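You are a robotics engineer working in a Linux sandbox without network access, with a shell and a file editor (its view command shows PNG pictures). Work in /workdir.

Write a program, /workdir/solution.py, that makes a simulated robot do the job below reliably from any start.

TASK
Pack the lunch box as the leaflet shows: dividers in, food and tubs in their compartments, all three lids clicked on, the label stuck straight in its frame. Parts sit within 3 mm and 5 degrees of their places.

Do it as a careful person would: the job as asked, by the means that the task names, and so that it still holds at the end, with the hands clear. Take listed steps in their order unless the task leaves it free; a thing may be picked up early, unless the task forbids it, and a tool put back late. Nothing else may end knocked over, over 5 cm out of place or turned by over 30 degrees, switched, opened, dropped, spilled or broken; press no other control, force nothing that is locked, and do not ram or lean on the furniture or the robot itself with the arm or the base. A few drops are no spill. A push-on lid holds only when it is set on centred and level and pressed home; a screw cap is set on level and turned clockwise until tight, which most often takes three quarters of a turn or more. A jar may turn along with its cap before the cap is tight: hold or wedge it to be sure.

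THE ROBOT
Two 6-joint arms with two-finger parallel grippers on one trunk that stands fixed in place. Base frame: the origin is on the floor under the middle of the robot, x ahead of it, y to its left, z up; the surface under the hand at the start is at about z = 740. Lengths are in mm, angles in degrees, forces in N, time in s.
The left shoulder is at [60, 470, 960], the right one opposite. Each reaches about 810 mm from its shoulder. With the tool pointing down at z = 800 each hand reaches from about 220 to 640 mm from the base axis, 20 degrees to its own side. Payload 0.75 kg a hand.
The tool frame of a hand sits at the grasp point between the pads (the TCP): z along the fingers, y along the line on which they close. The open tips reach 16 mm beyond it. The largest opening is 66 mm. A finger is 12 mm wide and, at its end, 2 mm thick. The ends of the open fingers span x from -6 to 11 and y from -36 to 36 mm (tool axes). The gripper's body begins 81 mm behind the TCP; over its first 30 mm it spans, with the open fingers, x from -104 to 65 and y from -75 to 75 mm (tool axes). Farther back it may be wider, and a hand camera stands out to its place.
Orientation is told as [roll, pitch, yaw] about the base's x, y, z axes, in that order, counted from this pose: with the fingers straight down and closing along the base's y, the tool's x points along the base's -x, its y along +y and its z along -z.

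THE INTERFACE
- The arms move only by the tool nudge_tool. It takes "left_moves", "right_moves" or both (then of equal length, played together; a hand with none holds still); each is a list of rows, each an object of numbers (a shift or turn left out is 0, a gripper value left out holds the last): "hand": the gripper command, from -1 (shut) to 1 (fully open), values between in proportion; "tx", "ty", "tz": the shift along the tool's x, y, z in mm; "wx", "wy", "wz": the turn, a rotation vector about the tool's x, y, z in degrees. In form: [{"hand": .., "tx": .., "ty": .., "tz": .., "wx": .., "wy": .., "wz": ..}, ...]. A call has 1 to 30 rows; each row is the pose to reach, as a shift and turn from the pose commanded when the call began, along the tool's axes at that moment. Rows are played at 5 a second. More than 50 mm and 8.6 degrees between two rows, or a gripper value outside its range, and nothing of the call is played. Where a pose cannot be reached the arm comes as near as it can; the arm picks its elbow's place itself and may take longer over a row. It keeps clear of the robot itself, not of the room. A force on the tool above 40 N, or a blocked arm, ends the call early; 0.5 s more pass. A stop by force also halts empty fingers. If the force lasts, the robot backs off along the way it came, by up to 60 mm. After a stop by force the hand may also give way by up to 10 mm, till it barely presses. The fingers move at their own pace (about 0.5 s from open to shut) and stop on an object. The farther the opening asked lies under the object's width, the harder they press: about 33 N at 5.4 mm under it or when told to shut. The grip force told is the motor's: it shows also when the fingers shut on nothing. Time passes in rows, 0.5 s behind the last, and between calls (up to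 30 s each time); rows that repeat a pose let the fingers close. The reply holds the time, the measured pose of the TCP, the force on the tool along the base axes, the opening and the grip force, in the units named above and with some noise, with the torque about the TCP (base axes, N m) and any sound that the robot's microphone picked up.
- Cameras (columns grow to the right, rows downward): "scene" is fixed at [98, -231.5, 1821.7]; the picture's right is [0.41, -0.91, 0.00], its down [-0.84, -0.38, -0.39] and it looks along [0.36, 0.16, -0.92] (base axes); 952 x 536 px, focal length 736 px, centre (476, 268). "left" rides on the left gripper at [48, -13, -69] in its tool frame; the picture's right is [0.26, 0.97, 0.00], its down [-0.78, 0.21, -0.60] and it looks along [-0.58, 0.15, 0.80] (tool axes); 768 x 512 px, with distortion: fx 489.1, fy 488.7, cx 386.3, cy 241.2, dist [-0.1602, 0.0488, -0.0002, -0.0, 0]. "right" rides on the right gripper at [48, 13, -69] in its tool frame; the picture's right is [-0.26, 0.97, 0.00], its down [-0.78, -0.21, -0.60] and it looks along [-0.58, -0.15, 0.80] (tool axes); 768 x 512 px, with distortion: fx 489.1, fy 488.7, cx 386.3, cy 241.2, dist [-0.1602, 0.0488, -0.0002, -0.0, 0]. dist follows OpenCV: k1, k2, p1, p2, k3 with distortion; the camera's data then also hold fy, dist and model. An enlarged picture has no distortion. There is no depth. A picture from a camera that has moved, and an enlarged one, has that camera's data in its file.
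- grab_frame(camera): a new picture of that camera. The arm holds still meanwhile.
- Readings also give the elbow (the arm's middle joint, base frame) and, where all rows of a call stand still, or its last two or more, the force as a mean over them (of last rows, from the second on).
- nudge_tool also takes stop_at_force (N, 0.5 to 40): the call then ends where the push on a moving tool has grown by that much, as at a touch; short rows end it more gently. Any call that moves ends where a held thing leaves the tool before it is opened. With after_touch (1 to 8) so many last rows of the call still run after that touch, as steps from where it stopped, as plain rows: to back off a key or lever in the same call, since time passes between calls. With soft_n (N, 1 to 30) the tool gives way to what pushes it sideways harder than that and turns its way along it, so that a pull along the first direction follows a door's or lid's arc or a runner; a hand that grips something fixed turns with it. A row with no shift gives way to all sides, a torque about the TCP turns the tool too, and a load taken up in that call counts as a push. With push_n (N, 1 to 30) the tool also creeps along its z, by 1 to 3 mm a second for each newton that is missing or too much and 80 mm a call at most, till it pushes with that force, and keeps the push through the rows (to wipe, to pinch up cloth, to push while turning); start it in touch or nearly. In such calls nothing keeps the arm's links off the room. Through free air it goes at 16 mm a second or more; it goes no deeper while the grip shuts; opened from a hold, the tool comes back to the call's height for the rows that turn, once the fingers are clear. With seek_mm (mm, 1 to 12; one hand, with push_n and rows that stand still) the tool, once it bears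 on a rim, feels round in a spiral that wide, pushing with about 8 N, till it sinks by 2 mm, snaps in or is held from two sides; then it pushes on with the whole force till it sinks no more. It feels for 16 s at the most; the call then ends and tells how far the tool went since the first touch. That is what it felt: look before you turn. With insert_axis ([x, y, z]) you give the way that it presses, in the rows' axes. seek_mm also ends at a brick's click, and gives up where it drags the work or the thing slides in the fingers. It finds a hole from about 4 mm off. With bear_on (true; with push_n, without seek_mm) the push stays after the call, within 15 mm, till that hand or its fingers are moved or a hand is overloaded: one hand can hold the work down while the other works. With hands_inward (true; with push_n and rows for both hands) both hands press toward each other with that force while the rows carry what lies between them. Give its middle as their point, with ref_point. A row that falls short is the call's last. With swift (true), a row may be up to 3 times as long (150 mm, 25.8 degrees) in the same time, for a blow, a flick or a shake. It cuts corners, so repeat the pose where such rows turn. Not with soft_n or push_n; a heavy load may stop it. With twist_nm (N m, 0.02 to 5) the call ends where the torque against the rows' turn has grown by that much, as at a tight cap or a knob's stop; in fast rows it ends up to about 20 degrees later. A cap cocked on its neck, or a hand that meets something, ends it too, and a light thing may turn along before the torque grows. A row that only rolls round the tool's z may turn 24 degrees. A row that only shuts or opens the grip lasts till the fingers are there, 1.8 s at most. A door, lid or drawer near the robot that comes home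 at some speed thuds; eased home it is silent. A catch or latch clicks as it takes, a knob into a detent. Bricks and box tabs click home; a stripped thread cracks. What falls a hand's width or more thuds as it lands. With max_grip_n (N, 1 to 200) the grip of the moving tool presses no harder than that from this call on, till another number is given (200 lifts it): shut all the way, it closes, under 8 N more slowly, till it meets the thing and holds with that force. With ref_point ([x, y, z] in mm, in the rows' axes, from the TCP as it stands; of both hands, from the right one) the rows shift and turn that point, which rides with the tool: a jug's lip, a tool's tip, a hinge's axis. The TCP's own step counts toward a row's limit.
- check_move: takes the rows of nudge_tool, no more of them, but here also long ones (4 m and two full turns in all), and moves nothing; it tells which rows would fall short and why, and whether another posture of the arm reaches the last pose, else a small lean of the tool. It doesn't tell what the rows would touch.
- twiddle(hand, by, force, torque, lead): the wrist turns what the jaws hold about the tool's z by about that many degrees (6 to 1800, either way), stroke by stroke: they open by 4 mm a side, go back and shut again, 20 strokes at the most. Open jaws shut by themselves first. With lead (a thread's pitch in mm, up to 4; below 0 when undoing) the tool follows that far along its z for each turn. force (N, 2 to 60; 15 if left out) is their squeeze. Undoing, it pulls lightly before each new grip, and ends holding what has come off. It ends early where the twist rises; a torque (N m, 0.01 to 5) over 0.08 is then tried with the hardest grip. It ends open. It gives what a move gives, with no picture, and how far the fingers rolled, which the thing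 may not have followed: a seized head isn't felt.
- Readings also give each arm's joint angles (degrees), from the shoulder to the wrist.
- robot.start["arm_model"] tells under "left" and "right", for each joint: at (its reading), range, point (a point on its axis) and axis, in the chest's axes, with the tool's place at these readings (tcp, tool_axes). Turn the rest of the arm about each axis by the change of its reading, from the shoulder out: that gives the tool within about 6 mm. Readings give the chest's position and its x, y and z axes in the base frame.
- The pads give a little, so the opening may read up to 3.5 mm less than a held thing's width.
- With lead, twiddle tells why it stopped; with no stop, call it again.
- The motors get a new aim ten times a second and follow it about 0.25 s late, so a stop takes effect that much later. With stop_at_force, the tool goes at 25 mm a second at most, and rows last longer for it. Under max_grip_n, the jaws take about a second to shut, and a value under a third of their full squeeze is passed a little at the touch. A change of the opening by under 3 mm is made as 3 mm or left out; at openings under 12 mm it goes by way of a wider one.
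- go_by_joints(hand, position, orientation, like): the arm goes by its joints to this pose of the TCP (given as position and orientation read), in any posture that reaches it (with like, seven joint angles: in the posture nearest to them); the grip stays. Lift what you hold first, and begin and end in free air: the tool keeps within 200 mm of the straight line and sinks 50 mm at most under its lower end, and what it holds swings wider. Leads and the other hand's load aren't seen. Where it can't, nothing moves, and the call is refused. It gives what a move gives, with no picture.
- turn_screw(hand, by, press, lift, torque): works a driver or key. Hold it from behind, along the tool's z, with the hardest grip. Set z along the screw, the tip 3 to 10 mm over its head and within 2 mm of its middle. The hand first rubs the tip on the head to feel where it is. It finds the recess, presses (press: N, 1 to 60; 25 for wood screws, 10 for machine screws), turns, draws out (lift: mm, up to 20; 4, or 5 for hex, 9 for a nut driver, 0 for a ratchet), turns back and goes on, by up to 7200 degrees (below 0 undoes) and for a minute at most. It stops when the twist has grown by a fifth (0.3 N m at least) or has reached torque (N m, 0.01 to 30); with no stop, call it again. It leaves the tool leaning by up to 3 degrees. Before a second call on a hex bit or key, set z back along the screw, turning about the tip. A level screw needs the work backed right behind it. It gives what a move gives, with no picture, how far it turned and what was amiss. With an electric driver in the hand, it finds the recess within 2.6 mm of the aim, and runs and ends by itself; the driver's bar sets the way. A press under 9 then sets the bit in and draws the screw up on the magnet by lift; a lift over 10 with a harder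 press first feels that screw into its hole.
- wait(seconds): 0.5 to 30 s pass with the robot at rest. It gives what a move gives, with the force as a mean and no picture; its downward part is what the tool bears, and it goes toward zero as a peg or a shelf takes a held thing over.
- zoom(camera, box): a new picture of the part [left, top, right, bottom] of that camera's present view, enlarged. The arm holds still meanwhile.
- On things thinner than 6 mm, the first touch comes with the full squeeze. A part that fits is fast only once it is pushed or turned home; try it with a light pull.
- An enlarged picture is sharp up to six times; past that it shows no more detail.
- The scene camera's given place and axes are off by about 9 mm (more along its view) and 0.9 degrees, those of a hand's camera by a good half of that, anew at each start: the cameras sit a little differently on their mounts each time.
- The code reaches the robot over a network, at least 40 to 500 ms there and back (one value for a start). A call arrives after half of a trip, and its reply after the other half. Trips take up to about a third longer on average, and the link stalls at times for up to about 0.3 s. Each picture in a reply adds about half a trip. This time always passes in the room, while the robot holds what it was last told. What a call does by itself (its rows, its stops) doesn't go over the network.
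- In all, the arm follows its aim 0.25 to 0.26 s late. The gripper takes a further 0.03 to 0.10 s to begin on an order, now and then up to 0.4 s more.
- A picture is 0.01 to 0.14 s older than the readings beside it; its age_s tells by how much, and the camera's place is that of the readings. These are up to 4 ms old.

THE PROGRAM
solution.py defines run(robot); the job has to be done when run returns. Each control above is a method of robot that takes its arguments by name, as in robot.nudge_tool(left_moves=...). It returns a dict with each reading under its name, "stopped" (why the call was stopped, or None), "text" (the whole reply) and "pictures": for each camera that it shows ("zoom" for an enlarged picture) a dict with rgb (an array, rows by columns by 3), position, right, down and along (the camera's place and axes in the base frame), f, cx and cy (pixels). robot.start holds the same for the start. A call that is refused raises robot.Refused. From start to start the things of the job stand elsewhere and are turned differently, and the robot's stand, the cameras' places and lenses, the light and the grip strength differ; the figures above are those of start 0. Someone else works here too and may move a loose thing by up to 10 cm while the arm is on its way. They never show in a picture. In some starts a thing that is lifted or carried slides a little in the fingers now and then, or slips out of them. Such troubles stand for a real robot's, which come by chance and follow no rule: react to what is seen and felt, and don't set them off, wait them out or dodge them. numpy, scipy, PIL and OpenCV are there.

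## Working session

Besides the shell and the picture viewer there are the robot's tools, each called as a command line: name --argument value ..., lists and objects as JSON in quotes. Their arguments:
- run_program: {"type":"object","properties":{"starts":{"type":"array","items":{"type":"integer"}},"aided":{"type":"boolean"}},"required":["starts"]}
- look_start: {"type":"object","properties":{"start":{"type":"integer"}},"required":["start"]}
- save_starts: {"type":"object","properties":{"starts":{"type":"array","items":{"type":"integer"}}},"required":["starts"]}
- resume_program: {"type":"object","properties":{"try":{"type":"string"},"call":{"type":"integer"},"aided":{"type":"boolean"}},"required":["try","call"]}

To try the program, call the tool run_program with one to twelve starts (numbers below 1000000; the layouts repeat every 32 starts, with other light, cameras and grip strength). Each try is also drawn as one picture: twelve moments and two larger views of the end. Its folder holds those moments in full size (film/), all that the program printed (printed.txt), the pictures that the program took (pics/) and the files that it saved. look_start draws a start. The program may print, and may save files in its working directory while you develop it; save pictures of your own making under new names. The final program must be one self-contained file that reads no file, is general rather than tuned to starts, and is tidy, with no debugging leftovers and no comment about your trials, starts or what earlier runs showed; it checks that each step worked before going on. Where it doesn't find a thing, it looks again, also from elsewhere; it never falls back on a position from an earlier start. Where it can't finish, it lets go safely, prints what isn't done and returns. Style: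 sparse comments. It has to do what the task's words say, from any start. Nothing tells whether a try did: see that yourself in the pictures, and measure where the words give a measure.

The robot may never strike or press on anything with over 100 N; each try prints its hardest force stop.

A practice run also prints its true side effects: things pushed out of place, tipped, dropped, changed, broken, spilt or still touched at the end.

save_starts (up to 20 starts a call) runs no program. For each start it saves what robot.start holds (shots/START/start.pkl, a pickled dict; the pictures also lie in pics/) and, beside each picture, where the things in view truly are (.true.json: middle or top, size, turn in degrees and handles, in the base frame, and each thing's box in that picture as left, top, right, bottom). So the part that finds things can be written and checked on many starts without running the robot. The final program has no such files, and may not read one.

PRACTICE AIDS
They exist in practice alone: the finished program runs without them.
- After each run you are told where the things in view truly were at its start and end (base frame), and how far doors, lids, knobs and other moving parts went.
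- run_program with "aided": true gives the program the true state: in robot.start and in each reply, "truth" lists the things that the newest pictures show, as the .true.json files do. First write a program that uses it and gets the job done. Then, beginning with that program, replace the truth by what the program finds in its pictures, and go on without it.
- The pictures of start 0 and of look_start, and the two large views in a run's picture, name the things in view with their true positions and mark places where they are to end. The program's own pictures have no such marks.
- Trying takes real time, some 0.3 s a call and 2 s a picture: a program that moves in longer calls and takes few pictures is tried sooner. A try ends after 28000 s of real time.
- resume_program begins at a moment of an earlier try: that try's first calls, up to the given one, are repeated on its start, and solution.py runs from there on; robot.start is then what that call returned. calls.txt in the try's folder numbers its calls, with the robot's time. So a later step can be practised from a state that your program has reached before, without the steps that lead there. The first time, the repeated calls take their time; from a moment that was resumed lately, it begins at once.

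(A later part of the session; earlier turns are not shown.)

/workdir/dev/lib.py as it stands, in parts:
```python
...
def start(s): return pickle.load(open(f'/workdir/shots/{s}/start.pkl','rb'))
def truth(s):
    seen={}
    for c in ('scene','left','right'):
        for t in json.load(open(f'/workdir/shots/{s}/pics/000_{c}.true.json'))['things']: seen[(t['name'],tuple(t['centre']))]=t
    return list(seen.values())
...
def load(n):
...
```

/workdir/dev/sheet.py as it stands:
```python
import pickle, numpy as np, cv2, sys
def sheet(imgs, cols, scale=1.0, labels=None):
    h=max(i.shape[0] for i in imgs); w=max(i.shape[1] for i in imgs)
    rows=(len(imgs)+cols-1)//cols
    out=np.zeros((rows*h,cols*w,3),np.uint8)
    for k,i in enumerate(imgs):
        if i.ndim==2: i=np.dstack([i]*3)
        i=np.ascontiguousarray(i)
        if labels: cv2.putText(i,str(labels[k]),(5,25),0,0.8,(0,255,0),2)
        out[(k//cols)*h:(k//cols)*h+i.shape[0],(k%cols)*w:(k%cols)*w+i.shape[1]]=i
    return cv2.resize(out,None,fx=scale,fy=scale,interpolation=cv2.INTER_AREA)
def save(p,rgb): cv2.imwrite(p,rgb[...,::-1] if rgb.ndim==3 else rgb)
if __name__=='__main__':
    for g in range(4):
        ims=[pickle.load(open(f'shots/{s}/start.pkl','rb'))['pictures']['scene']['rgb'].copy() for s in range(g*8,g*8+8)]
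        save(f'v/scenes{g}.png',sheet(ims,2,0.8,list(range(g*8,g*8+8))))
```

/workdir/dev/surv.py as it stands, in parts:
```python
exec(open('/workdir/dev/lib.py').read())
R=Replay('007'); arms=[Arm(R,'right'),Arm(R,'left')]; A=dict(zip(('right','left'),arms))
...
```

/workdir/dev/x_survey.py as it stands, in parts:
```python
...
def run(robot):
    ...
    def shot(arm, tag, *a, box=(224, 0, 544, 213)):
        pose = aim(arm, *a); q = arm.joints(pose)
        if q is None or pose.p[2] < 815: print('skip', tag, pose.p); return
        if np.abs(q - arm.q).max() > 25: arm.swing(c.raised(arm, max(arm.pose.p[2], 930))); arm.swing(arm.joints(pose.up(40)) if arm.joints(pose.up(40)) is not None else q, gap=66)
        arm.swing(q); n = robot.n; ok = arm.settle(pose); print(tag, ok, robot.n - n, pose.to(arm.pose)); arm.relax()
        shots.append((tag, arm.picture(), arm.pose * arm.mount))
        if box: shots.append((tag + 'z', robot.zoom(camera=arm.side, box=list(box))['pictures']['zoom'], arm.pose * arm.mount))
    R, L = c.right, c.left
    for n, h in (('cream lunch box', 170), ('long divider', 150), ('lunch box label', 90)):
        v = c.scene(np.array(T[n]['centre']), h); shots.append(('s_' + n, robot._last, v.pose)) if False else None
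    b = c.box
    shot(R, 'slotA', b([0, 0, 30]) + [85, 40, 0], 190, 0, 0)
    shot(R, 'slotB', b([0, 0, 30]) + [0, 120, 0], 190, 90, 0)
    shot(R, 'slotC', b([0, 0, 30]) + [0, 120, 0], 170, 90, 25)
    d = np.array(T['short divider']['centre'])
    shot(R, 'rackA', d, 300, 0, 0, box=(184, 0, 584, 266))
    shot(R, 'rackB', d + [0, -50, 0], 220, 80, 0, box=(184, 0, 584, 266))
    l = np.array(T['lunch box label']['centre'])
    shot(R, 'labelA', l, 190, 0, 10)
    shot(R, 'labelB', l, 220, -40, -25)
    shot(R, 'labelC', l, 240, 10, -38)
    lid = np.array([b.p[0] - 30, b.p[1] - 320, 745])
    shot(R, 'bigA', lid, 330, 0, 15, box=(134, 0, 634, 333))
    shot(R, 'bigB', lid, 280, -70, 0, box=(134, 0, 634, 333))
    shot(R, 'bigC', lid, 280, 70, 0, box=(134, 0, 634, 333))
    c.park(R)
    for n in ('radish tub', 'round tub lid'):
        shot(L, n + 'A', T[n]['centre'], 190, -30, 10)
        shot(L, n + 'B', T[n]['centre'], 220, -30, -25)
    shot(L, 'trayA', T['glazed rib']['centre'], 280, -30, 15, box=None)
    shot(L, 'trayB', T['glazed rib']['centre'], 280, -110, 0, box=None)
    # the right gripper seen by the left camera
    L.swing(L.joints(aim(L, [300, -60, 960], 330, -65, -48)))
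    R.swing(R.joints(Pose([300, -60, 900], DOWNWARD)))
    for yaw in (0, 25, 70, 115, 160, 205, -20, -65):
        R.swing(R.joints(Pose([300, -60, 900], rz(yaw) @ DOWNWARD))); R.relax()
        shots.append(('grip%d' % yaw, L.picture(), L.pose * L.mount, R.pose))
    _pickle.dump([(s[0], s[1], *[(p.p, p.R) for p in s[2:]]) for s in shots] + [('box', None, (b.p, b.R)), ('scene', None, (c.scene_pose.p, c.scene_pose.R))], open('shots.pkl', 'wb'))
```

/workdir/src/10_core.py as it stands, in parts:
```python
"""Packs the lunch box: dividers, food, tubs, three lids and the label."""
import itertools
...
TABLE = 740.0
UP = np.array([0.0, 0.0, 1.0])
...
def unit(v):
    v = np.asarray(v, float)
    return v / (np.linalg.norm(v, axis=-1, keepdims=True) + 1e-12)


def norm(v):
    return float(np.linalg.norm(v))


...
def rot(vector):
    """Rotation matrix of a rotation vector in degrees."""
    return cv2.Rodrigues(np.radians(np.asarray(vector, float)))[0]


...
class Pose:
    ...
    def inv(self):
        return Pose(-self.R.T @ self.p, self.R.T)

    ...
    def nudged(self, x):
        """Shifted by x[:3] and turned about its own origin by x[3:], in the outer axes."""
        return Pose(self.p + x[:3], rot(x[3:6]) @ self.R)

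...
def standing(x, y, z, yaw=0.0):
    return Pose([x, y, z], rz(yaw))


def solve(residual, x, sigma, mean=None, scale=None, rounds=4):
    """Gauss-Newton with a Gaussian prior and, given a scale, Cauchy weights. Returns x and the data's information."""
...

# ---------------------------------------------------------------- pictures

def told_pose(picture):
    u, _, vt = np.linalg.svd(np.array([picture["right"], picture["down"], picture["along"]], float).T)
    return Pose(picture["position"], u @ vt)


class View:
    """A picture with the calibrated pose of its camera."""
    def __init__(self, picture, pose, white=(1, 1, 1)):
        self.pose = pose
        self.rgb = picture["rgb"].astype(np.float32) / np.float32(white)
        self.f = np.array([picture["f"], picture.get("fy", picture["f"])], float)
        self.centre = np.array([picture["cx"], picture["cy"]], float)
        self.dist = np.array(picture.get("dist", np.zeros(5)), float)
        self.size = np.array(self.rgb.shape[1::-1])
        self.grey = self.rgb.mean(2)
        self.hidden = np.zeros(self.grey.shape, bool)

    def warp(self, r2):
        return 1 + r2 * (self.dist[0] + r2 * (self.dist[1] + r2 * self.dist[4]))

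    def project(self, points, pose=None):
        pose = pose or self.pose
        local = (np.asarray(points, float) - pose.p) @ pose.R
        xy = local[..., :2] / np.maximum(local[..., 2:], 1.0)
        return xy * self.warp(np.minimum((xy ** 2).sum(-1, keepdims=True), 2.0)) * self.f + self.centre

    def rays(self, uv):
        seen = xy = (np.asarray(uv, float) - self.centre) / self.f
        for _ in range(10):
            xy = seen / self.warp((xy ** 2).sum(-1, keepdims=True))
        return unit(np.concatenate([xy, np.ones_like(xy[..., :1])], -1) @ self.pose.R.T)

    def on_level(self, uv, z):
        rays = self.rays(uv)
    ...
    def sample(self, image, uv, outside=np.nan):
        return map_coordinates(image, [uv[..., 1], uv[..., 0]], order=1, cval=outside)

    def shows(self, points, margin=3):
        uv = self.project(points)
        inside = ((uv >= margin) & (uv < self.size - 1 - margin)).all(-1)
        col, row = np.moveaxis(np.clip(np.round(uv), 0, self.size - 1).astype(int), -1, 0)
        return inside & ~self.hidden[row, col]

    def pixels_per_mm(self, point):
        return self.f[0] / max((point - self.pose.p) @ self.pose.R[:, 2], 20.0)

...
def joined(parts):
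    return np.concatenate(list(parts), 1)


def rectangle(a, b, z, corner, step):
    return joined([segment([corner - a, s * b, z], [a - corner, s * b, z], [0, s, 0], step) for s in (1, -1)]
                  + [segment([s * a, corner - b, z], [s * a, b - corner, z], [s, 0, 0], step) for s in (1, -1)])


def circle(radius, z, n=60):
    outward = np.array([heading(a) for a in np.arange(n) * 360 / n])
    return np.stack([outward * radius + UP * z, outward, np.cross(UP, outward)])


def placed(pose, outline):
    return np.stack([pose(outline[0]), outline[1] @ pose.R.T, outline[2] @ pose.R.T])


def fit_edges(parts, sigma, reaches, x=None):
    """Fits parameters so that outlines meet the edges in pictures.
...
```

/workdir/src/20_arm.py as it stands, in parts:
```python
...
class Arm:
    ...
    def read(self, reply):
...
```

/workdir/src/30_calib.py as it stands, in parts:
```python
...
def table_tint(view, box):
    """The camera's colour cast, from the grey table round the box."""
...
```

View /workdir/v/a.png

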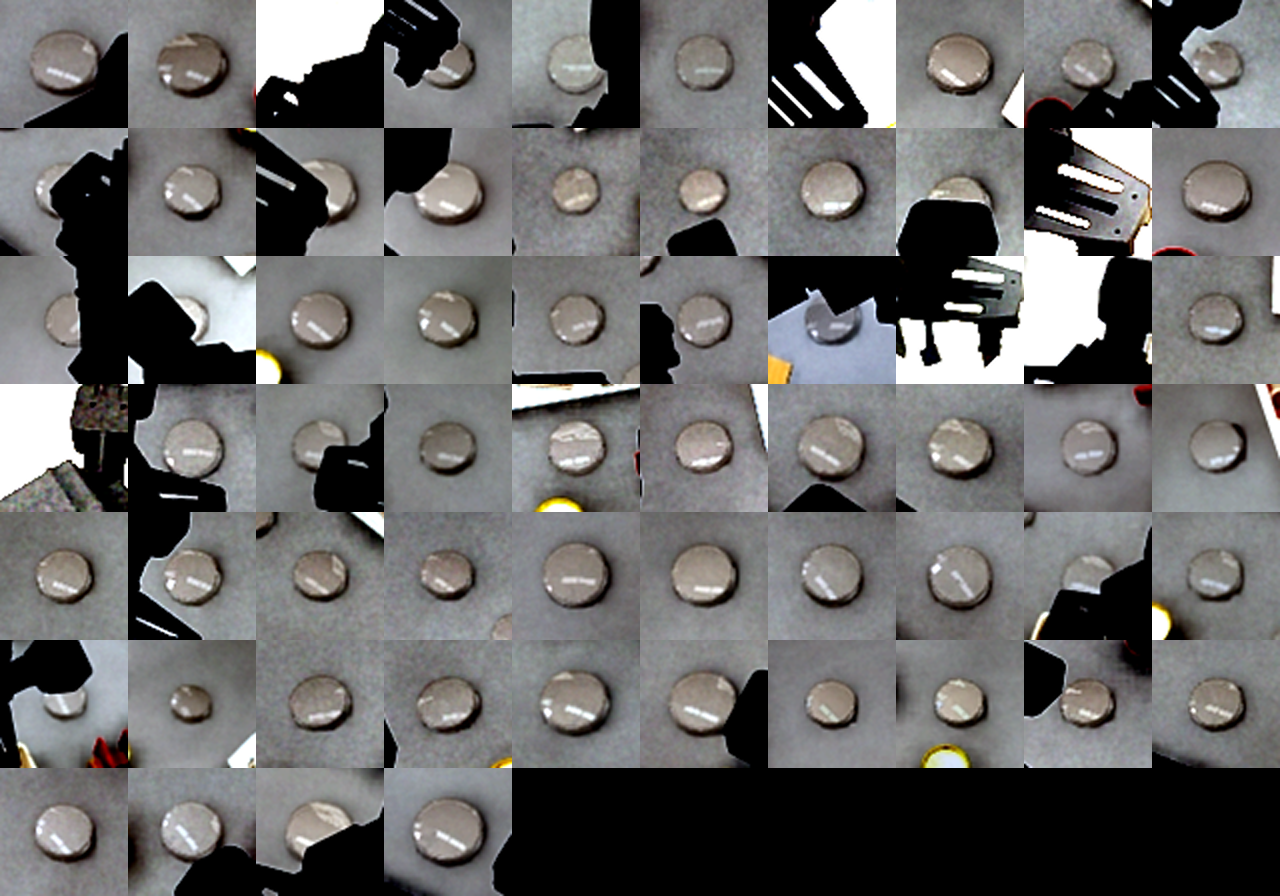

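```bash
cd /workdir; cat > src/40_things.py <<'E'


# ---------------------------------------------------------------- things

FLOOR = 3.0
TRAY = np.array([144.0, 84.5, 12.0])
LYING = np.array([6.0, 6.0, 0.01, 0.01, 0.01, 8.0])


def block(xs, ys, zs):
    return np.array(list(itertools.product(xs, ys, zs)), float)


def turned(*rings):
    return np.vstack([circle(radius, z, 48)[0] for radius, z in rings])


def lump(a, b, height, power, upright):
    """A superellipsoid."""
    ring = circle(1, 0, 48)[0]
    ring = ring / (np.abs(ring) ** power).sum(1, keepdims=True) ** (1 / power) * [a, b, 0]
    return np.vstack([ring * (1 - abs(t) ** upright) ** (1 / upright) + UP * (1 + t) * height / 2
                      for t in np.sin(np.linspace(-1.45, 1.45, 13))])


def silhouette(hull, eye, step):
    """The outline of a convex body, seen from a place."""
    middle = hull.mean(0)
    sight = unit(middle - eye)
    side = unit(np.cross(sight, [0.3, 0.9, 0.1]))
    flat = (hull - eye) @ np.array([side, np.cross(sight, side)]).T * (norm(middle - eye) / ((hull - eye) @ sight))[:, None]
    order = cv2.convexHull(np.float32(flat), returnPoints=False).ravel()
    order = np.r_[order, order[0]]
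    way = np.r_[0, np.cumsum(np.linalg.norm(np.diff(flat[order], axis=0), axis=1))]
    marks = np.arange(step / 2, way[-1], step)
    points = np.column_stack([np.interp(marks, way, hull[order, k]) for k in range(3)])
    along = unit(np.diff(hull[order], axis=0))[np.searchsorted(way, marks) - 1]
    outward = unit(np.cross(along, points - eye))
    outward *= np.sign(((points - middle) * outward).sum(1))[:, None]
    return np.stack([points, outward, np.cross(unit(points - eye), outward)])


class Kind:
    """A convex shape that stands on its origin and is gripped across its y.

    colour: red against the table's brightness, green over red, blue over red. channels: the mix of colours in which it
    is brighter than its ground, by at least contrast. marks: edges to use in place of its silhouette. rough: how far
    its true outline strays, in mm.
    """

    def __init__(self, name, hull, colour=None, channels=(0, 0, -1), contrast=0.2, marks=None, rough=1.0,
                 round=False, squeeze=200.0):
        self.name, self.hull, self.colour, self.channels, self.contrast = name, hull, colour, channels, contrast
        self.marks, self.rough, self.round, self.squeeze = marks, rough, round, squeeze
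        self.half, self.height = hull[:, :2].max(0), hull[:, 2].max()
        self.corner = 0.0 if len(hull) == 8 else self.half[1] * (1.0 if round else 0.6)
        self.level = self.height / 2 if marks is None else marks[0, 0, 2]

    def outline(self, pose, eye):
        """In the thing's own axes."""
        if self.marks is not None:
            return self.marks
        return silhouette(self.hull, pose.inv()(eye), 1.0 + self.half[0] / 60)

    def image(self, rgb, brightness):
        return rgb @ np.float32(self.channels) / np.float32(brightness * self.contrast)

    def likeness(self, view, pose):
        """How well the colour at a pose suits this kind, from 0 to 1."""
        ring = circle(1, 0, 16)[0] * np.r_[self.half, 0]
        points = pose(np.vstack([ring * part for part in (0.5, 0.6, 0.7)]) + UP * 0.85 * self.height)
        uv = view.project(points[view.shows(points)])
        if self.colour is None or len(uv) < 8:
            return float(self.colour is None)
        r, g, b = (np.median(view.sample(view.rgb[..., k], uv)) + 3 for k in range(3))
        miss = np.log(np.array([r / view.brightness, g / r, b / r]) / self.colour[0]) / self.colour[1]
        return float(np.exp(-0.5 * miss @ miss))


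def frame_marks(a, b, z):
    inner = rectangle(a - 2, b - 2, z, 2, 2)
    inner[1] *= -1
    return joined([rectangle(a, b, z, 2, 2), inner])


RED = ((0.6, 0.39, 0.23), (0.5, 0.35, 0.6))
LONG = Kind("long divider", block((-119.5, 119.5), (-1.5, 1.5), (0, 40)), RED, (0, -1, 0))
SHORT = Kind("short divider", block((-85, 85), (-1.5, 1.5), (0, 40)), RED, (0, -1, 0))
CROQUETTE = Kind("croquette", lump(33.5, 24.5, 30, 2.7, 2.7), ((1.11, 0.57, 0.19), (0.4, 0.25, 0.6)), rough=3, squeeze=4.5)
RIB = Kind("rib", lump(30, 19.5, 28, 3.5, 3.5), ((0.44, 0.53, 0.49), (0.5, 0.4, 0.5)), rough=2, squeeze=4.5)
BITE = Kind("chicken bite", lump(17, 17, 28, 2, 2.7), ((0.82, 0.48, 0.21), (0.4, 0.25, 0.6)), rough=3, round=True,
            squeeze=4.5)
ROLL = Kind("rice roll", turned((18.5, 0), (18.5, 22)), ((1.38, 1, 1), (0.3, 0.1, 0.12)), (0, 0, 1),
            marks=circle(17.7, 22, 80), round=True, squeeze=4.5)
RADISH = Kind("radish tub", turned((22, 0), (25, 30)), ((1.45, 1.05, 0.94), (0.3, 0.1, 0.2)), contrast=0.1, round=True,
              squeeze=8.0)
SAUCE = Kind("sauce tub", turned((22, 0), (25, 30)), ((0.64, 0.36, 0.28), (0.5, 0.35, 0.5)), round=True, squeeze=8.0)
TUB_LID = Kind("tub lid", turned((29, 0), (29, 11)), ((1.03, 1, 1), (0.25, 0.06, 0.08)), (-0.33, -0.34, -0.33), 0.025,
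               rough=1.5, round=True, squeeze=12.0)
BIG_LID = Kind("big lid", block((-126, 126), (-91.5, 91.5), (0, 12)), None, (0.33, 0.34, 0.33), 0.12, frame_marks(32, 42, 12))
LABEL = Kind("label", block((-25, 25), (-35, 35), (0, 0.2)), ((1.43, 1, 1), (0.35, 0.12, 0.15)), (1, 0, 0),
             marks=rectangle(25, 35, 0, 1.5, 1.5))


def search(view, kind, centre, half, floor, yaws=range(0, 180, 6)):
    """Likely poses of a thing that stands within a rectangle of the table, each with a score of at most 1."""
    step, found = 1.5, []
    counts = np.ceil(np.broadcast_to(half, 2) / 90).astype(int)
    tile = half / counts
    reach = int(norm(kind.half) / step) + 16
    image = kind.image(view.rgb, view.brightness)
    for index in itertools.product(*map(range, counts)):
        middle = np.r_[centre[:2] - half + (2 * np.array(index) + 1) * tile, floor + kind.level]
        top, seen, grid = view.flat(image, middle[:2], tile + reach * step, middle[2], step)
        if not seen.any():
            continue
        blur = max(0.8, 0.6 * kind.rough)
        slope = np.stack(np.gradient(cv2.GaussianBlur(top, (0, 0), blur)))
        slope *= cv2.erode(seen.view(np.uint8), np.ones((5, 5))) / (np.hypot(*slope) + 0.2 / blur)
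        sight = middle - view.pose.p
        best, best_yaw = np.zeros(top.shape), np.zeros(top.shape)
        for yaw in [0] if kind.round else yaws:
            pose = standing(*middle[:2], floor, yaw)
            outline = placed(pose, kind.outline(pose, view.pose.p))
            points, outward = (v - v[:, 2:] * sight / sight[2] for v in (outline[0] - middle, outline[1]))
            outward = unit(outward)
            kernel = np.zeros((2, 2 * reach + 1, 2 * reach + 1), np.float32)
            cells = tuple(np.clip(np.round(points[:, :2] / step).astype(int) + reach, 0, 2 * reach).T)
            for k in (0, 1):
                np.add.at(kernel[k], cells, -outward[:, k] / len(points))
            score = sum(cv2.filter2D(slope[k], -1, kernel[k]) for k in (0, 1))
            best_yaw[score > best] = yaw
            best = np.maximum(best, score)
        peaks = (best == cv2.dilate(best, np.ones((9, 9)))) & (best > 0.15)
        for i, j in np.argwhere(peaks[reach:-reach, reach:-reach]) + reach:
            pose = standing(*grid[i, j, :2], floor, best_yaw[i, j])
            found.append((best[i, j] * kind.likeness(view, pose) ** 0.5, pose))
    return sorted(found, key=lambda entry: -entry[0])


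def fit_pose(kind, pose, views, sigma=LYING, reach=5.0, pivot=None):
    """Lays a thing's outline on the pictures; sigma is in the axes of the pivot, or else the thing's own.

    Returns the pose, the share of the outline in sight that lies on an edge, and the share in sight.
    """
    pivot = pivot or pose
    rest = pivot.inv() * pose

    def moved(x):
        return pivot * Pose(x[:3], rot(x[3:])) * rest

    scale = max(view.pixels_per_mm(pose.p) for view in views)
    images = [cv2.GaussianBlur(kind.image(view.rgb, view.brightness), (0, 0), max(0.5, 0.2 * kind.rough * scale))
              for view in views]
    x, least = np.zeros(6), 0.3 / max(1.0, 0.25 * kind.rough * scale)
    for mm in (reach, max(reach / 2, kind.rough), kind.rough, kind.rough):
        outlines = [kind.outline(moved(x), view.pose.p) for view in views]
        parts = [(view, image, least, lambda y, outline=outline: placed(moved(y), outline))
                 for view, image, outline in zip(views, images, outlines)]
        x, _, hits, in_sight = fit_edges(parts, sigma, [max(2.0, round(mm * scale))], x)
    return moved(x), hits / max(in_sight, 10), in_sight / sum(outline.shape[1] for outline in outlines)
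E
python3 - <<'E'
import re
p='/workdir/src/10_core.py'; s=open(p).read()
s=s.replace("""        self.hidden = np.zeros(self.grey.shape, bool)

""","""        self.hidden = np.zeros(self.grey.shape, bool)
        self.brightness = self.table_brightness()

    def table_brightness(self):
        rgb = self.rgb[::4, ::4].reshape(-1, 3)
        level = rgb.mean(1)
        plain = (np.ptp(rgb, axis=1) < 0.15 * level) & (level > 0.5 * np.percentile(level, 85))
        return float(np.percentile(level[plain], 40)) if plain.sum() > 50 else float(np.percentile(level, 70))

    def hide(self, points, margin=3):
        \"\"\"Marks what a convex body covers.\"\"\"
        ahead = (points - self.pose.p) @ self.pose.R[:, 2] > 5
        if ahead.sum() > 2:
            hull = cv2.convexHull(np.int32(np.clip(np.round(self.project(points[ahead])), -9000, 9000)))
            cv2.fillConvexPoly(self.hidden.view(np.uint8), hull, 1)
            cv2.polylines(self.hidden.view(np.uint8), [hull], True, 1, int(2 * margin) + 1)

""")
open(p,'w').write(s)
E
cat > dev/t_search.py <<'E'
exec(open('/workdir/dev/lib.py').read())
import time
NAMES={'long divider':LONG,'short divider':SHORT,'small croquette':CROQUETTE,'glazed rib':RIB,'chicken bite':BITE,'rice roll slice':ROLL,'radish tub':RADISH,'sauce tub':SAUCE,'round tub lid':TUB_LID,'lunch box label':LABEL}
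def one(s):
    st=start(s); p=st['pictures']['scene']; T=truth(s); b=[t for t in T if t['name'].endswith('lunch box')][0]
    box=standing(*b['centre'][:2],TABLE,b['yaw']); v=View(p,told_pose(p)); v=View(p,told_pose(p),table_tint(v,box))
    dark=cv2.dilate(cv2.morphologyEx((v.rgb.max(2)<0.45*v.brightness).astype(np.uint8)&(np.ptp(v.rgb,axis=2)<15),cv2.MORPH_OPEN,np.ones((3,3))),np.ones((3,3)))>0
    out={}
    for n,k in list(NAMES.items())+[('big',BIG_LID)]:
        ts=[t for t in T if t['name']==n]; floor=ts[0]['foot_top_z'][0] if ts else (815 if k is LABEL else 740)
        c,h,y=np.array([470,box.p[1]+250]),np.array([270,360.]),range(0,180,10)
        if k in (LONG,SHORT): c,h,y=box.p[:2]+[200,0],np.array([150,170.]),range(50,130,2)
        if k in (LABEL,BIG_LID): c,h,y=box.p[:2]+[90,-320],np.array([260,180.]),range(0,180,4)
        t0=time.time(); F=search(v,k,c,h,floor,y); dt=time.time()-t0
        good=[]
        for t in ts:
            P=standing(*t['centre'][:2],floor,t['yaw']); vis=1-np.nanmean(v.sample(dark.astype(np.float32),v.project(P(k.hull))))
            near=[(sc,q) for sc,q in F if norm(q.p-P.p)<24]
            if vis>0.8 or k is LABEL: good.append((round(near[0][0],2) if near else 0, round(k.likeness(v,near[0][1]),2) if near else 0,s))
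        bad=[(round(sc,2),s,(q.p[:2]-box.p[:2]).round().tolist()) for sc,q in F if all(norm(q.p[:2]-t['centre'][:2])>24 for t in ts)][:1]
        if k is BIG_LID: good=[(round(F[0][0],2),0,s)] if F else []; bad=[(round(sc,2),s,(q.p[:2]-box.p[:2]).round().tolist()) for sc,q in F if norm(q.p-F[0][1].p)>20][:1]; out['where']=([(s,(F[0][1].p[:2]-box.p[:2]).round().tolist(),round(F[0][1].yaw))] if F else [],[],0)
        out[n]=(good,bad,dt)
    return out
from multiprocessing import Pool
cv2.setNumThreads(1)
with Pool(4) as P: O=P.map(one,range(32))
for n in O[0]:
    g=sorted(sum((o[n][0] for o in O),[])); b=sorted(sum((o[n][1] for o in O),[]),reverse=True)
    f=lambda x:str(x).replace('np.float64','').replace('np.float32','').replace('(','').replace(')','').replace(' ','')
    if n=='where': print(g); continue
    print(n,len(g),'t %.1f'%O[0][n][2],'med',g[len(g)//2][0],'low',[f(x) for x in g[:8]],'\n    false',[f(x) for x in b[:5]])
E
nproc; time python3 dev/t_search.py
```

```text
2
long divider 16 t 3.2 med 0.46 low ['0.02,0.0,20', '0.29,0.51,19', '0.34,0.56,23', '0.39,0.58,22', '0.42,0.58,18', '0.44,0.6,24', '0.45,0.65,8', '0.46,0.48,30'] 
    false ['0.44,20,[208.0,20.0]', '0.42,13,[262.0,-150.0]', '0.4,4,[251.0,-12.0]', '0.4,0,[233.0,66.0]', '0.38,29,[244.0,-72.0]']
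short divider 27 t 2.5 med 0.4 low ['0.15,0.19,19', '0.15,0.43,11', '0.29,0.54,8', '0.29,0.59,19', '0.29,0.76,22', '0.3,0.67,22', '0.32,0.56,30', '0.34,0.42,18'] 
    false ['0.53,13,[260.0,-155.0]', '0.52,28,[228.0,-20.0]', '0.5,14,[244.0,-16.0]', '0.49,24,[215.0,-104.0]', '0.49,15,[262.0,144.0]']
small croquette 22 t 2.3 med 0.7 low ['0.07,0.02,13', '0.08,0.07,31', '0.11,0.11,23', '0.12,0.1,4', '0.53,0.74,30', '0.63,0.72,29', '0.65,0.87,12', '0.66,0.9,6'] 
    false ['0.76,4,[25.0,392.0]', '0.75,23,[-58.0,460.0]', '0.73,31,[-52.0,434.0]', '0.73,13,[2.0,412.0]', '0.62,10,[-12.0,422.0]']
glazed rib 29 t 2.2 med 0.69 low ['0,0,4', '0.05,0.04,26', '0.07,0.07,31', '0.18,0.58,23', '0.61,0.8,8', '0.64,0.69,9', '0.67,0.71,29', '0.67,0.75,17'] 
    false ['0.75,4,[24.0,298.0]', '0.74,23,[-48.0,362.0]', '0.69,26,[-17.0,334.0]', '0.68,31,[-38.0,337.0]', '0.52,8,[4.0,300.0]']
chicken bite 93 t 0.3 med 0.74 low ['0,0,4', '0,0,4', '0,0,4', '0,0,8', '0,0,10', '0,0,10', '0.0,0.0,13', '0,0,13'] 
    false ['0.81,13,[-74.0,408.0]', '0.78,4,[-54.0,268.0]', '0.77,26,[-95.0,374.0]', '0.75,10,[-86.0,427.0]', '0.73,31,[-113.0,296.0]']
rice roll slice 55 t 0.4 med 0.6 low ['0,0,4', '0.17,0.5,31', '0.19,0.43,23', '0.2,0.49,26', '0.21,0.45,23', '0.21,0.47,20', '0.21,0.47,31', '0.23,0.54,26'] 
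    false ['0.76,4,[-54.0,204.0]', '0.75,31,[-102.0,232.0]', '0.71,23,[-39.0,265.0]', '0.67,26,[-98.0,240.0]', '0.52,29,[60.0,397.0]']
radish tub 27 t 0.4 med 0.24 low ['0.06,0.09,25', '0.12,0.55,20', '0.12,0.61,7', '0.14,0.5,26', '0.16,0.92,12', '0.18,0.97,16', '0.2,0.7,18', '0.21,0.67,4'] 
    false ['0.43,8,[362.0,156.0]', '0.41,17,[344.0,104.0]', '0.4,23,[350.0,128.0]', '0.4,13,[378.0,60.0]', '0.39,29,[358.0,176.0]']
sauce tub 29 t 0.4 med 0.65 low ['0,0,20', '0,0,31', '0.03,0.02,26', '0.06,0.08,4', '0.33,0.89,13', '0.4,0.66,5', '0.47,0.88,28', '0.52,0.92,16'] 
    false ['0.7,26,[138.0,234.0]', '0.7,20,[168.0,271.0]', '0.67,31,[114.0,394.0]', '0.65,13,[352.0,259.0]', '0.52,4,[126.0,175.0]']
round tub lid 45 t 0.5 med 0.36 low ['0,0,4', '0,0,8', '0,0,20', '0,0,26', '0,0,30', '0.15,0.95,7', '0.2,0.91,26', '0.21,0.76,23'] 
    false ['0.65,13,[140.0,464.0]', '0.63,9,[-83.0,238.0]', '0.62,29,[7.0,222.0]', '0.61,14,[-23.0,260.0]', '0.6,8,[-70.0,216.0]']
lunch box label 32 t 2.5 med 0.77 low ['0.02,0.01,20', '0.15,0.1,26', '0.15,0.11,31', '0.41,0.7,16', '0.47,0.82,4', '0.52,0.96,15', '0.63,0.68,10', '0.7,0.71,17'] 
    false ['0.83,31,[111.0,-298.0]', '0.82,20,[128.0,-200.0]', '0.82,15,[189.0,-250.0]', '0.82,4,[168.0,-278.0]', '0.81,26,[231.0,-254.0]']
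[(0, [-8.0, -334.0], 68), (1, [18.0, -344.0], 92), (2, [-17.0, -314.0], 96), (3, [-53.0, -311.0], 88), (4, [-0.0, -314.0], 88), (5, [21.0, -275.0], 88), (6, [-8.0, -299.0], 4), (7, [81.0, -376.0], 92), (8, [-29.0, -336.0], 92), (9, [-16.0, -330.0], 84), (10, [-30.0, -196.0], 92), (11, [2.0, -306.0], 76), (12, [-16.0, -394.0], 0), (13, [238.0, -341.0], 160), (14, [-4.0, -252.0], 84), (15, [8.0, -269.0], 92), (16, [189.0, -244.0], 172), (17, [-44.0, -269.0], 92), (18, [-14.0, -294.0], 80), (19, [-134.0, -202.0], 88), (20, [-36.0, -292.0], 92), (21, [-20.0, -263.0], 84), (22, [-11.0, -304.0], 88), (23, [-28.0, -288.0], 100), (24, [-12.0, -318.0], 72), (25, [-23.0, -286.0], 92), (26, [273.0, -257.0], 164), (27, [18.0, -322.0], 100), (28, [-48.0, -268.0], 96), (29, [-12.0, -282.0], 76), (30, [44.0, -302.0], 84), (31, [-98.0, -191.0], 88)]
big 32 t 6.6 med 0.51 low ['0.19,0,16', '0.2,0,13', '0.22,0,10', '0.23,0,26', '0.25,0,12', '0.27,0,19', '0.28,0,17', '0.3,0,6'] 
    false ['0.32,14,[20.0,-256.0]', '0.32,3,[301.0,-149.0]', '0.31,22,[342.0,-164.0]', '0.31,0,[12.0,-341.0]', '0.3,30,[348.0,-152.0]']
real	2m49.287s
user	5m34.892s
sys	0m0.475s
```

```bash
cd /workdir; cat > /tmp/a.py <<'E'
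exec(open('/workdir/dev/lib.py').read())
for n,k,r in load('007'):
    if n=='zoom': p=r['pictures']['zoom']; print(k,cv2.imread(p['file']).shape,round(p['f']),r['text'][:150].replace('\n',' '))
E
python3 /tmp/a.py | head -7; cat runs/007_start2/dev.txt | head -8; cat runs/007_start2/printed.txt | tail -30
```

```text
{'camera': 'scene', 'box': [410, 177, 601, 364]} (536, 952, 3) 1658 2.87 times; it has an f, cx and cy of its own
{'camera': 'scene', 'box': [414, 181, 599, 363]} (536, 952, 3) 1704 2.95 times; it has an f, cx and cy of its own
{'camera': 'scene', 'box': [407, 87, 564, 242]} (536, 952, 3) 2000 3.46 times; it has an f, cx and cy of its own
{'camera': 'scene', 'box': [566, 158, 665, 255]} (536, 952, 3) 3196 5.53 times; it has an f, cx and cy of its own
{'camera': 'right', 'box': [224, 0, 544, 213]} (512, 768, 3) 1102 2.25 times; it has an f, cx and cy of its own
{'camera': 'right', 'box': [224, 0, 544, 213]} (512, 768, 3) 1102 2.25 times; it has an f, cx and cy of its own
{'camera': 'right', 'box': [184, 0, 584, 266]} (512, 768, 3) 879 1.80 times; it has an f, cx and cy of its own
scene [ 8.42 -6.53  9.6   0.42  0.45 -0.63] 190 190
[ 1.15 -0.38  0.37 -1.69 -1.59 -0.33  2.99  2.93  1.65 -0.55 -1.11 -0.08 -1.6 ] 
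 [-0.23 -0.05 -0.28  0.17  0.47 -0.55 -0.36 -3.74 -5.29 13.66  0.03 -0.23 -0.83] 
box [ 350.3  -178.47  740.  ] -86.17694787119652 [0.27 0.72 0.46 0.14 0.24 0.32] [0.16 0.9  0.72 0.14 0.32 0.19] [1.2 1.  0.8] [1.08 0.99 0.94]
[29.51  4.56 17.81  4.05  7.29 14.45  1.47  1.07  3.08  1.09 69.4   1.88  1.63  2.26  2.17  3.77  2.72  5.43  2.21  2.5   1.53  0.94  1.02  2.39  0.77  1.04  1.46]
slotA False 6 [-0.68  0.32 -0.9   0.02  0.05  0.26]
slotB True 4 [-0.31 -0.    0.42 -0.04  0.07  0.13]
skip slotC [354.51 -26.05 854.69]
```

```bash
cd /workdir; python3 - <<'E'
p='/workdir/src/40_things.py'; s=open(p).read()
s=s.replace("""        r, g, b = (np.median(view.sample(view.rgb[..., k], uv)) + 3 for k in range(3))
        miss = np.log(np.array([r / view.brightness, g / r, b / r]) / self.colour[0]) / self.colour[1]
        return float(np.exp(-0.5 * miss @ miss))
""","""        colours = np.array([view.sample(view.rgb[..., k], uv) for k in range(3)]) + 3
        r, g, b = np.median(colours, 1)
        mottle = np.divide(*np.percentile(colours.sum(0), (85, 15)))
        miss = np.log(np.array([r / view.brightness, g / r, b / r, mottle]) / (*self.colour[0], 1)) / self.colour[1]
        return float(np.exp(-0.5 * miss @ miss))
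""")
s=s.replace("(0.5, 0.35, 0.6))","(0.5, 0.35, 0.6, 9))").replace("(0.4, 0.25, 0.6))","(0.4, 0.25, 0.6, 2))").replace("(0.5, 0.4, 0.5))","(0.5, 0.4, 0.5, 3))")
s=s.replace("(0.3, 0.1, 0.12))","(0.3, 0.1, 0.12, 0.6))").replace("(0.3, 0.1, 0.2)), contrast=0.1","(0.3, 0.1, 0.2, 0.3)), (0, 1, -1), 0.08").replace("(0.5, 0.35, 0.5))","(0.5, 0.35, 0.5, 1))")
s=s.replace("(0.25, 0.06, 0.08))","(0.25, 0.06, 0.08, 0.2))").replace("(0.35, 0.12, 0.15))","(0.35, 0.12, 0.15, 9))")
s=s.replace("""    colour: red against the table's brightness, green over red, blue over red. channels""","""    colour: red against the table's brightness, green over red and blue over red, then how far each of these and its
    mottling may stray. channels""")
open(p,'w').write(s)
p='/workdir/dev/lib.py'; s=open(p).read()
s+='''
def true_scene(s):
    st=start(s); p=st['pictures']['scene']; v=View(p,told_pose(p))
    ts=[t for t in json.load(open(f'/workdir/shots/{s}/pics/000_scene.true.json'))['things'] if 'box' in t and max(t['size'])<75]
    X=np.array([t['centre'] for t in ts]); uv=np.array([[(t['box'][0]+t['box'][2])/2,(t['box'][1]+t['box'][3])/2] for t in ts])
    x=solve(lambda y:(v.project(X,v.pose.nudged(y))-uv).ravel()/0.6,np.zeros(6),[9,9,12,1,1,1],scale=2.0,rounds=8)[0]
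    return v.pose.nudged(x)
'''
open(p,'w').write(s)
p='/workdir/dev/t_search.py'; s=open(p).read()
s=s.replace("v=View(p,told_pose(p)); v=View(p,told_pose(p),table_tint(v,box))","v=View(p,true_scene(s)); v=View(p,v.pose,table_tint(v,box))")
s=s.replace("list(NAMES.items())+[('big',BIG_LID)]:","[e for e in list(NAMES.items())+[('big',BIG_LID)] if any(a in e[0] for a in sys.argv[1:])]:").replace("Pool(4)","Pool(2)")
s=s.replace("np.array([470,box.p[1]+250]),np.array([270,360.])","box.p[:2]+[195,330],np.array([225,230.])")
s=s.replace("        if k in (LONG,SHORT)","        if k in (CROQUETTE,RIB,BITE,ROLL): c,h=box.p[:2]+[-40,365],np.array([150,195.])\n        if k in (LONG,SHORT)")
s=s.replace("box.p[:2]+[90,-320],np.array([260,180.])","box.p[:2]+[180 if k is LABEL else -10,-290],np.array([90,110.])")
open(p,'w').write(s)
E
time python3 dev/t_search.py div cro rib bite roll tub label
```

```text
long divider 17 t 1.4 med 0.45 low ['0.26,0.35,23', '0.28,0.47,19', '0.37,0.71,17', '0.41,0.55,8', '0.42,0.55,22', '0.44,0.47,30', '0.44,0.5,9', '0.45,0.61,25'] 
    false ['0.44,13,[258.0,-154.0]', '0.39,22,[197.0,-53.0]', '0.39,0,[230.0,60.0]', '0.38,20,[252.0,-35.0]', '0.38,9,[196.0,-53.0]']
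short divider 28 t 1.1 med 0.41 low ['0.01,0.0,21', '0.15,0.41,11', '0.18,0.5,19', '0.29,0.6,19', '0.29,0.79,22', '0.31,0.67,22', '0.33,0.66,8', '0.34,0.47,20'] 
    false ['0.54,13,[263.0,-134.0]', '0.52,28,[220.0,-32.0]', '0.52,14,[250.0,-6.0]', '0.5,24,[234.0,-30.0]', '0.5,20,[242.0,34.0]']
small croquette 23 t 0.5 med 0.71 low ['0.55,0.75,30', '0.62,0.93,10', '0.63,0.72,29', '0.65,0.88,12', '0.66,0.69,17', '0.66,0.88,6', '0.68,0.7,22', '0.7,0.79,21'] 
    false ['0.43,14,[-88.0,396.0]', '0.35,26,[-79.0,422.0]', '0.35,18,[-122.0,351.0]', '0.3,11,[104.0,192.0]', '0.29,9,[-70.0,362.0]']
glazed rib 30 t 0.4 med 0.69 low ['0.6,0.76,8', '0.63,0.82,18', '0.65,0.7,9', '0.65,0.86,7', '0.66,0.7,0', '0.66,0.7,29', '0.67,0.73,28', '0.68,0.73,22'] 
    false ['0.45,18,[-136.0,414.0]', '0.43,30,[-84.0,310.0]', '0.39,25,[-90.0,345.0]', '0.39,9,[-84.0,292.0]', '0.35,31,[-82.0,274.0]']
chicken bite 94 t 0.1 med 0.75 low ['0.63,0.58,11', '0.63,0.8,11', '0.65,0.61,20', '0.65,0.63,22', '0.66,0.72,14', '0.67,0.67,0', '0.68,0.68,28', '0.68,0.69,9'] 
    false ['0.42,6,[17.0,398.0]', '0.41,23,[-34.0,416.0]', '0.39,31,[-18.0,393.0]', '0.38,27,[-43.0,400.0]', '0.37,28,[90.0,458.0]']
rice roll slice 45 t 0.1 med 0.64 low ['0.28,0.11,10', '0.31,0.13,10', '0.46,0.28,12', '0.46,0.28,17', '0.47,0.28,30', '0.48,0.3,0', '0.48,0.31,6', '0.5,0.32,14'] 
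    false ['0.52,29,[54.0,396.0]', '0.5,30,[20.0,516.0]', '0.49,22,[2.0,504.0]', '0.49,18,[26.0,508.0]', '0.48,28,[89.0,314.0]']
radish tub 25 t 0.1 med 0.68 low ['0.51,0.67,25', '0.56,0.5,27', '0.6,0.82,28', '0.62,0.56,3', '0.63,0.62,22', '0.64,0.79,24', '0.65,0.81,7', '0.65,0.87,12'] 
    false ['0.19,29,[254.0,384.0]', '0.19,25,[398.0,130.0]', '0.19,1,[375.0,104.0]', '0.17,28,[214.0,274.0]', '0.17,17,[28.0,552.0]']
sauce tub 27 t 0.1 med 0.66 low ['0,0,23', '0.52,0.93,14', '0.55,0.91,16', '0.62,0.81,21', '0.62,0.88,3', '0.62,0.88,6', '0.64,0.82,24', '0.64,0.82,25'] 
    false ['0.29,9,[-3.0,327.0]', '0.26,26,[261.0,121.0]', '0.25,31,[-10.0,313.0]', '0.25,24,[-3.0,319.0]', '0.24,3,[-24.0,318.0]']
round tub lid 45 t 0.1 med 0.36 low ['0,0,17', '0.1,0.43,30', '0.16,0.78,7', '0.17,0.77,7', '0.18,0.7,15', '0.23,0.63,12', '0.23,0.67,27', '0.23,0.7,19'] 
    false ['0.42,28,[93.0,325.0]', '0.38,21,[3.0,236.0]', '0.37,12,[412.0,194.0]', '0.34,8,[384.0,342.0]', '0.34,5,[84.0,222.0]']
lunch box label 32 t 0.3 med 0.78 low ['0.62,0.57,17', '0.66,0.72,10', '0.67,0.62,31', '0.68,0.7,21', '0.71,0.75,16', '0.71,0.8,2', '0.72,0.76,20', '0.74,0.77,22'] 
    false ['0.41,30,[142.0,-196.0]', '0.39,31,[110.0,-314.0]', '0.38,27,[146.0,-227.0]', '0.37,15,[152.0,-282.0]', '0.37,7,[210.0,-366.0]']
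real	1m11.494s
user	2m21.555s
sys	0m0.304s
```

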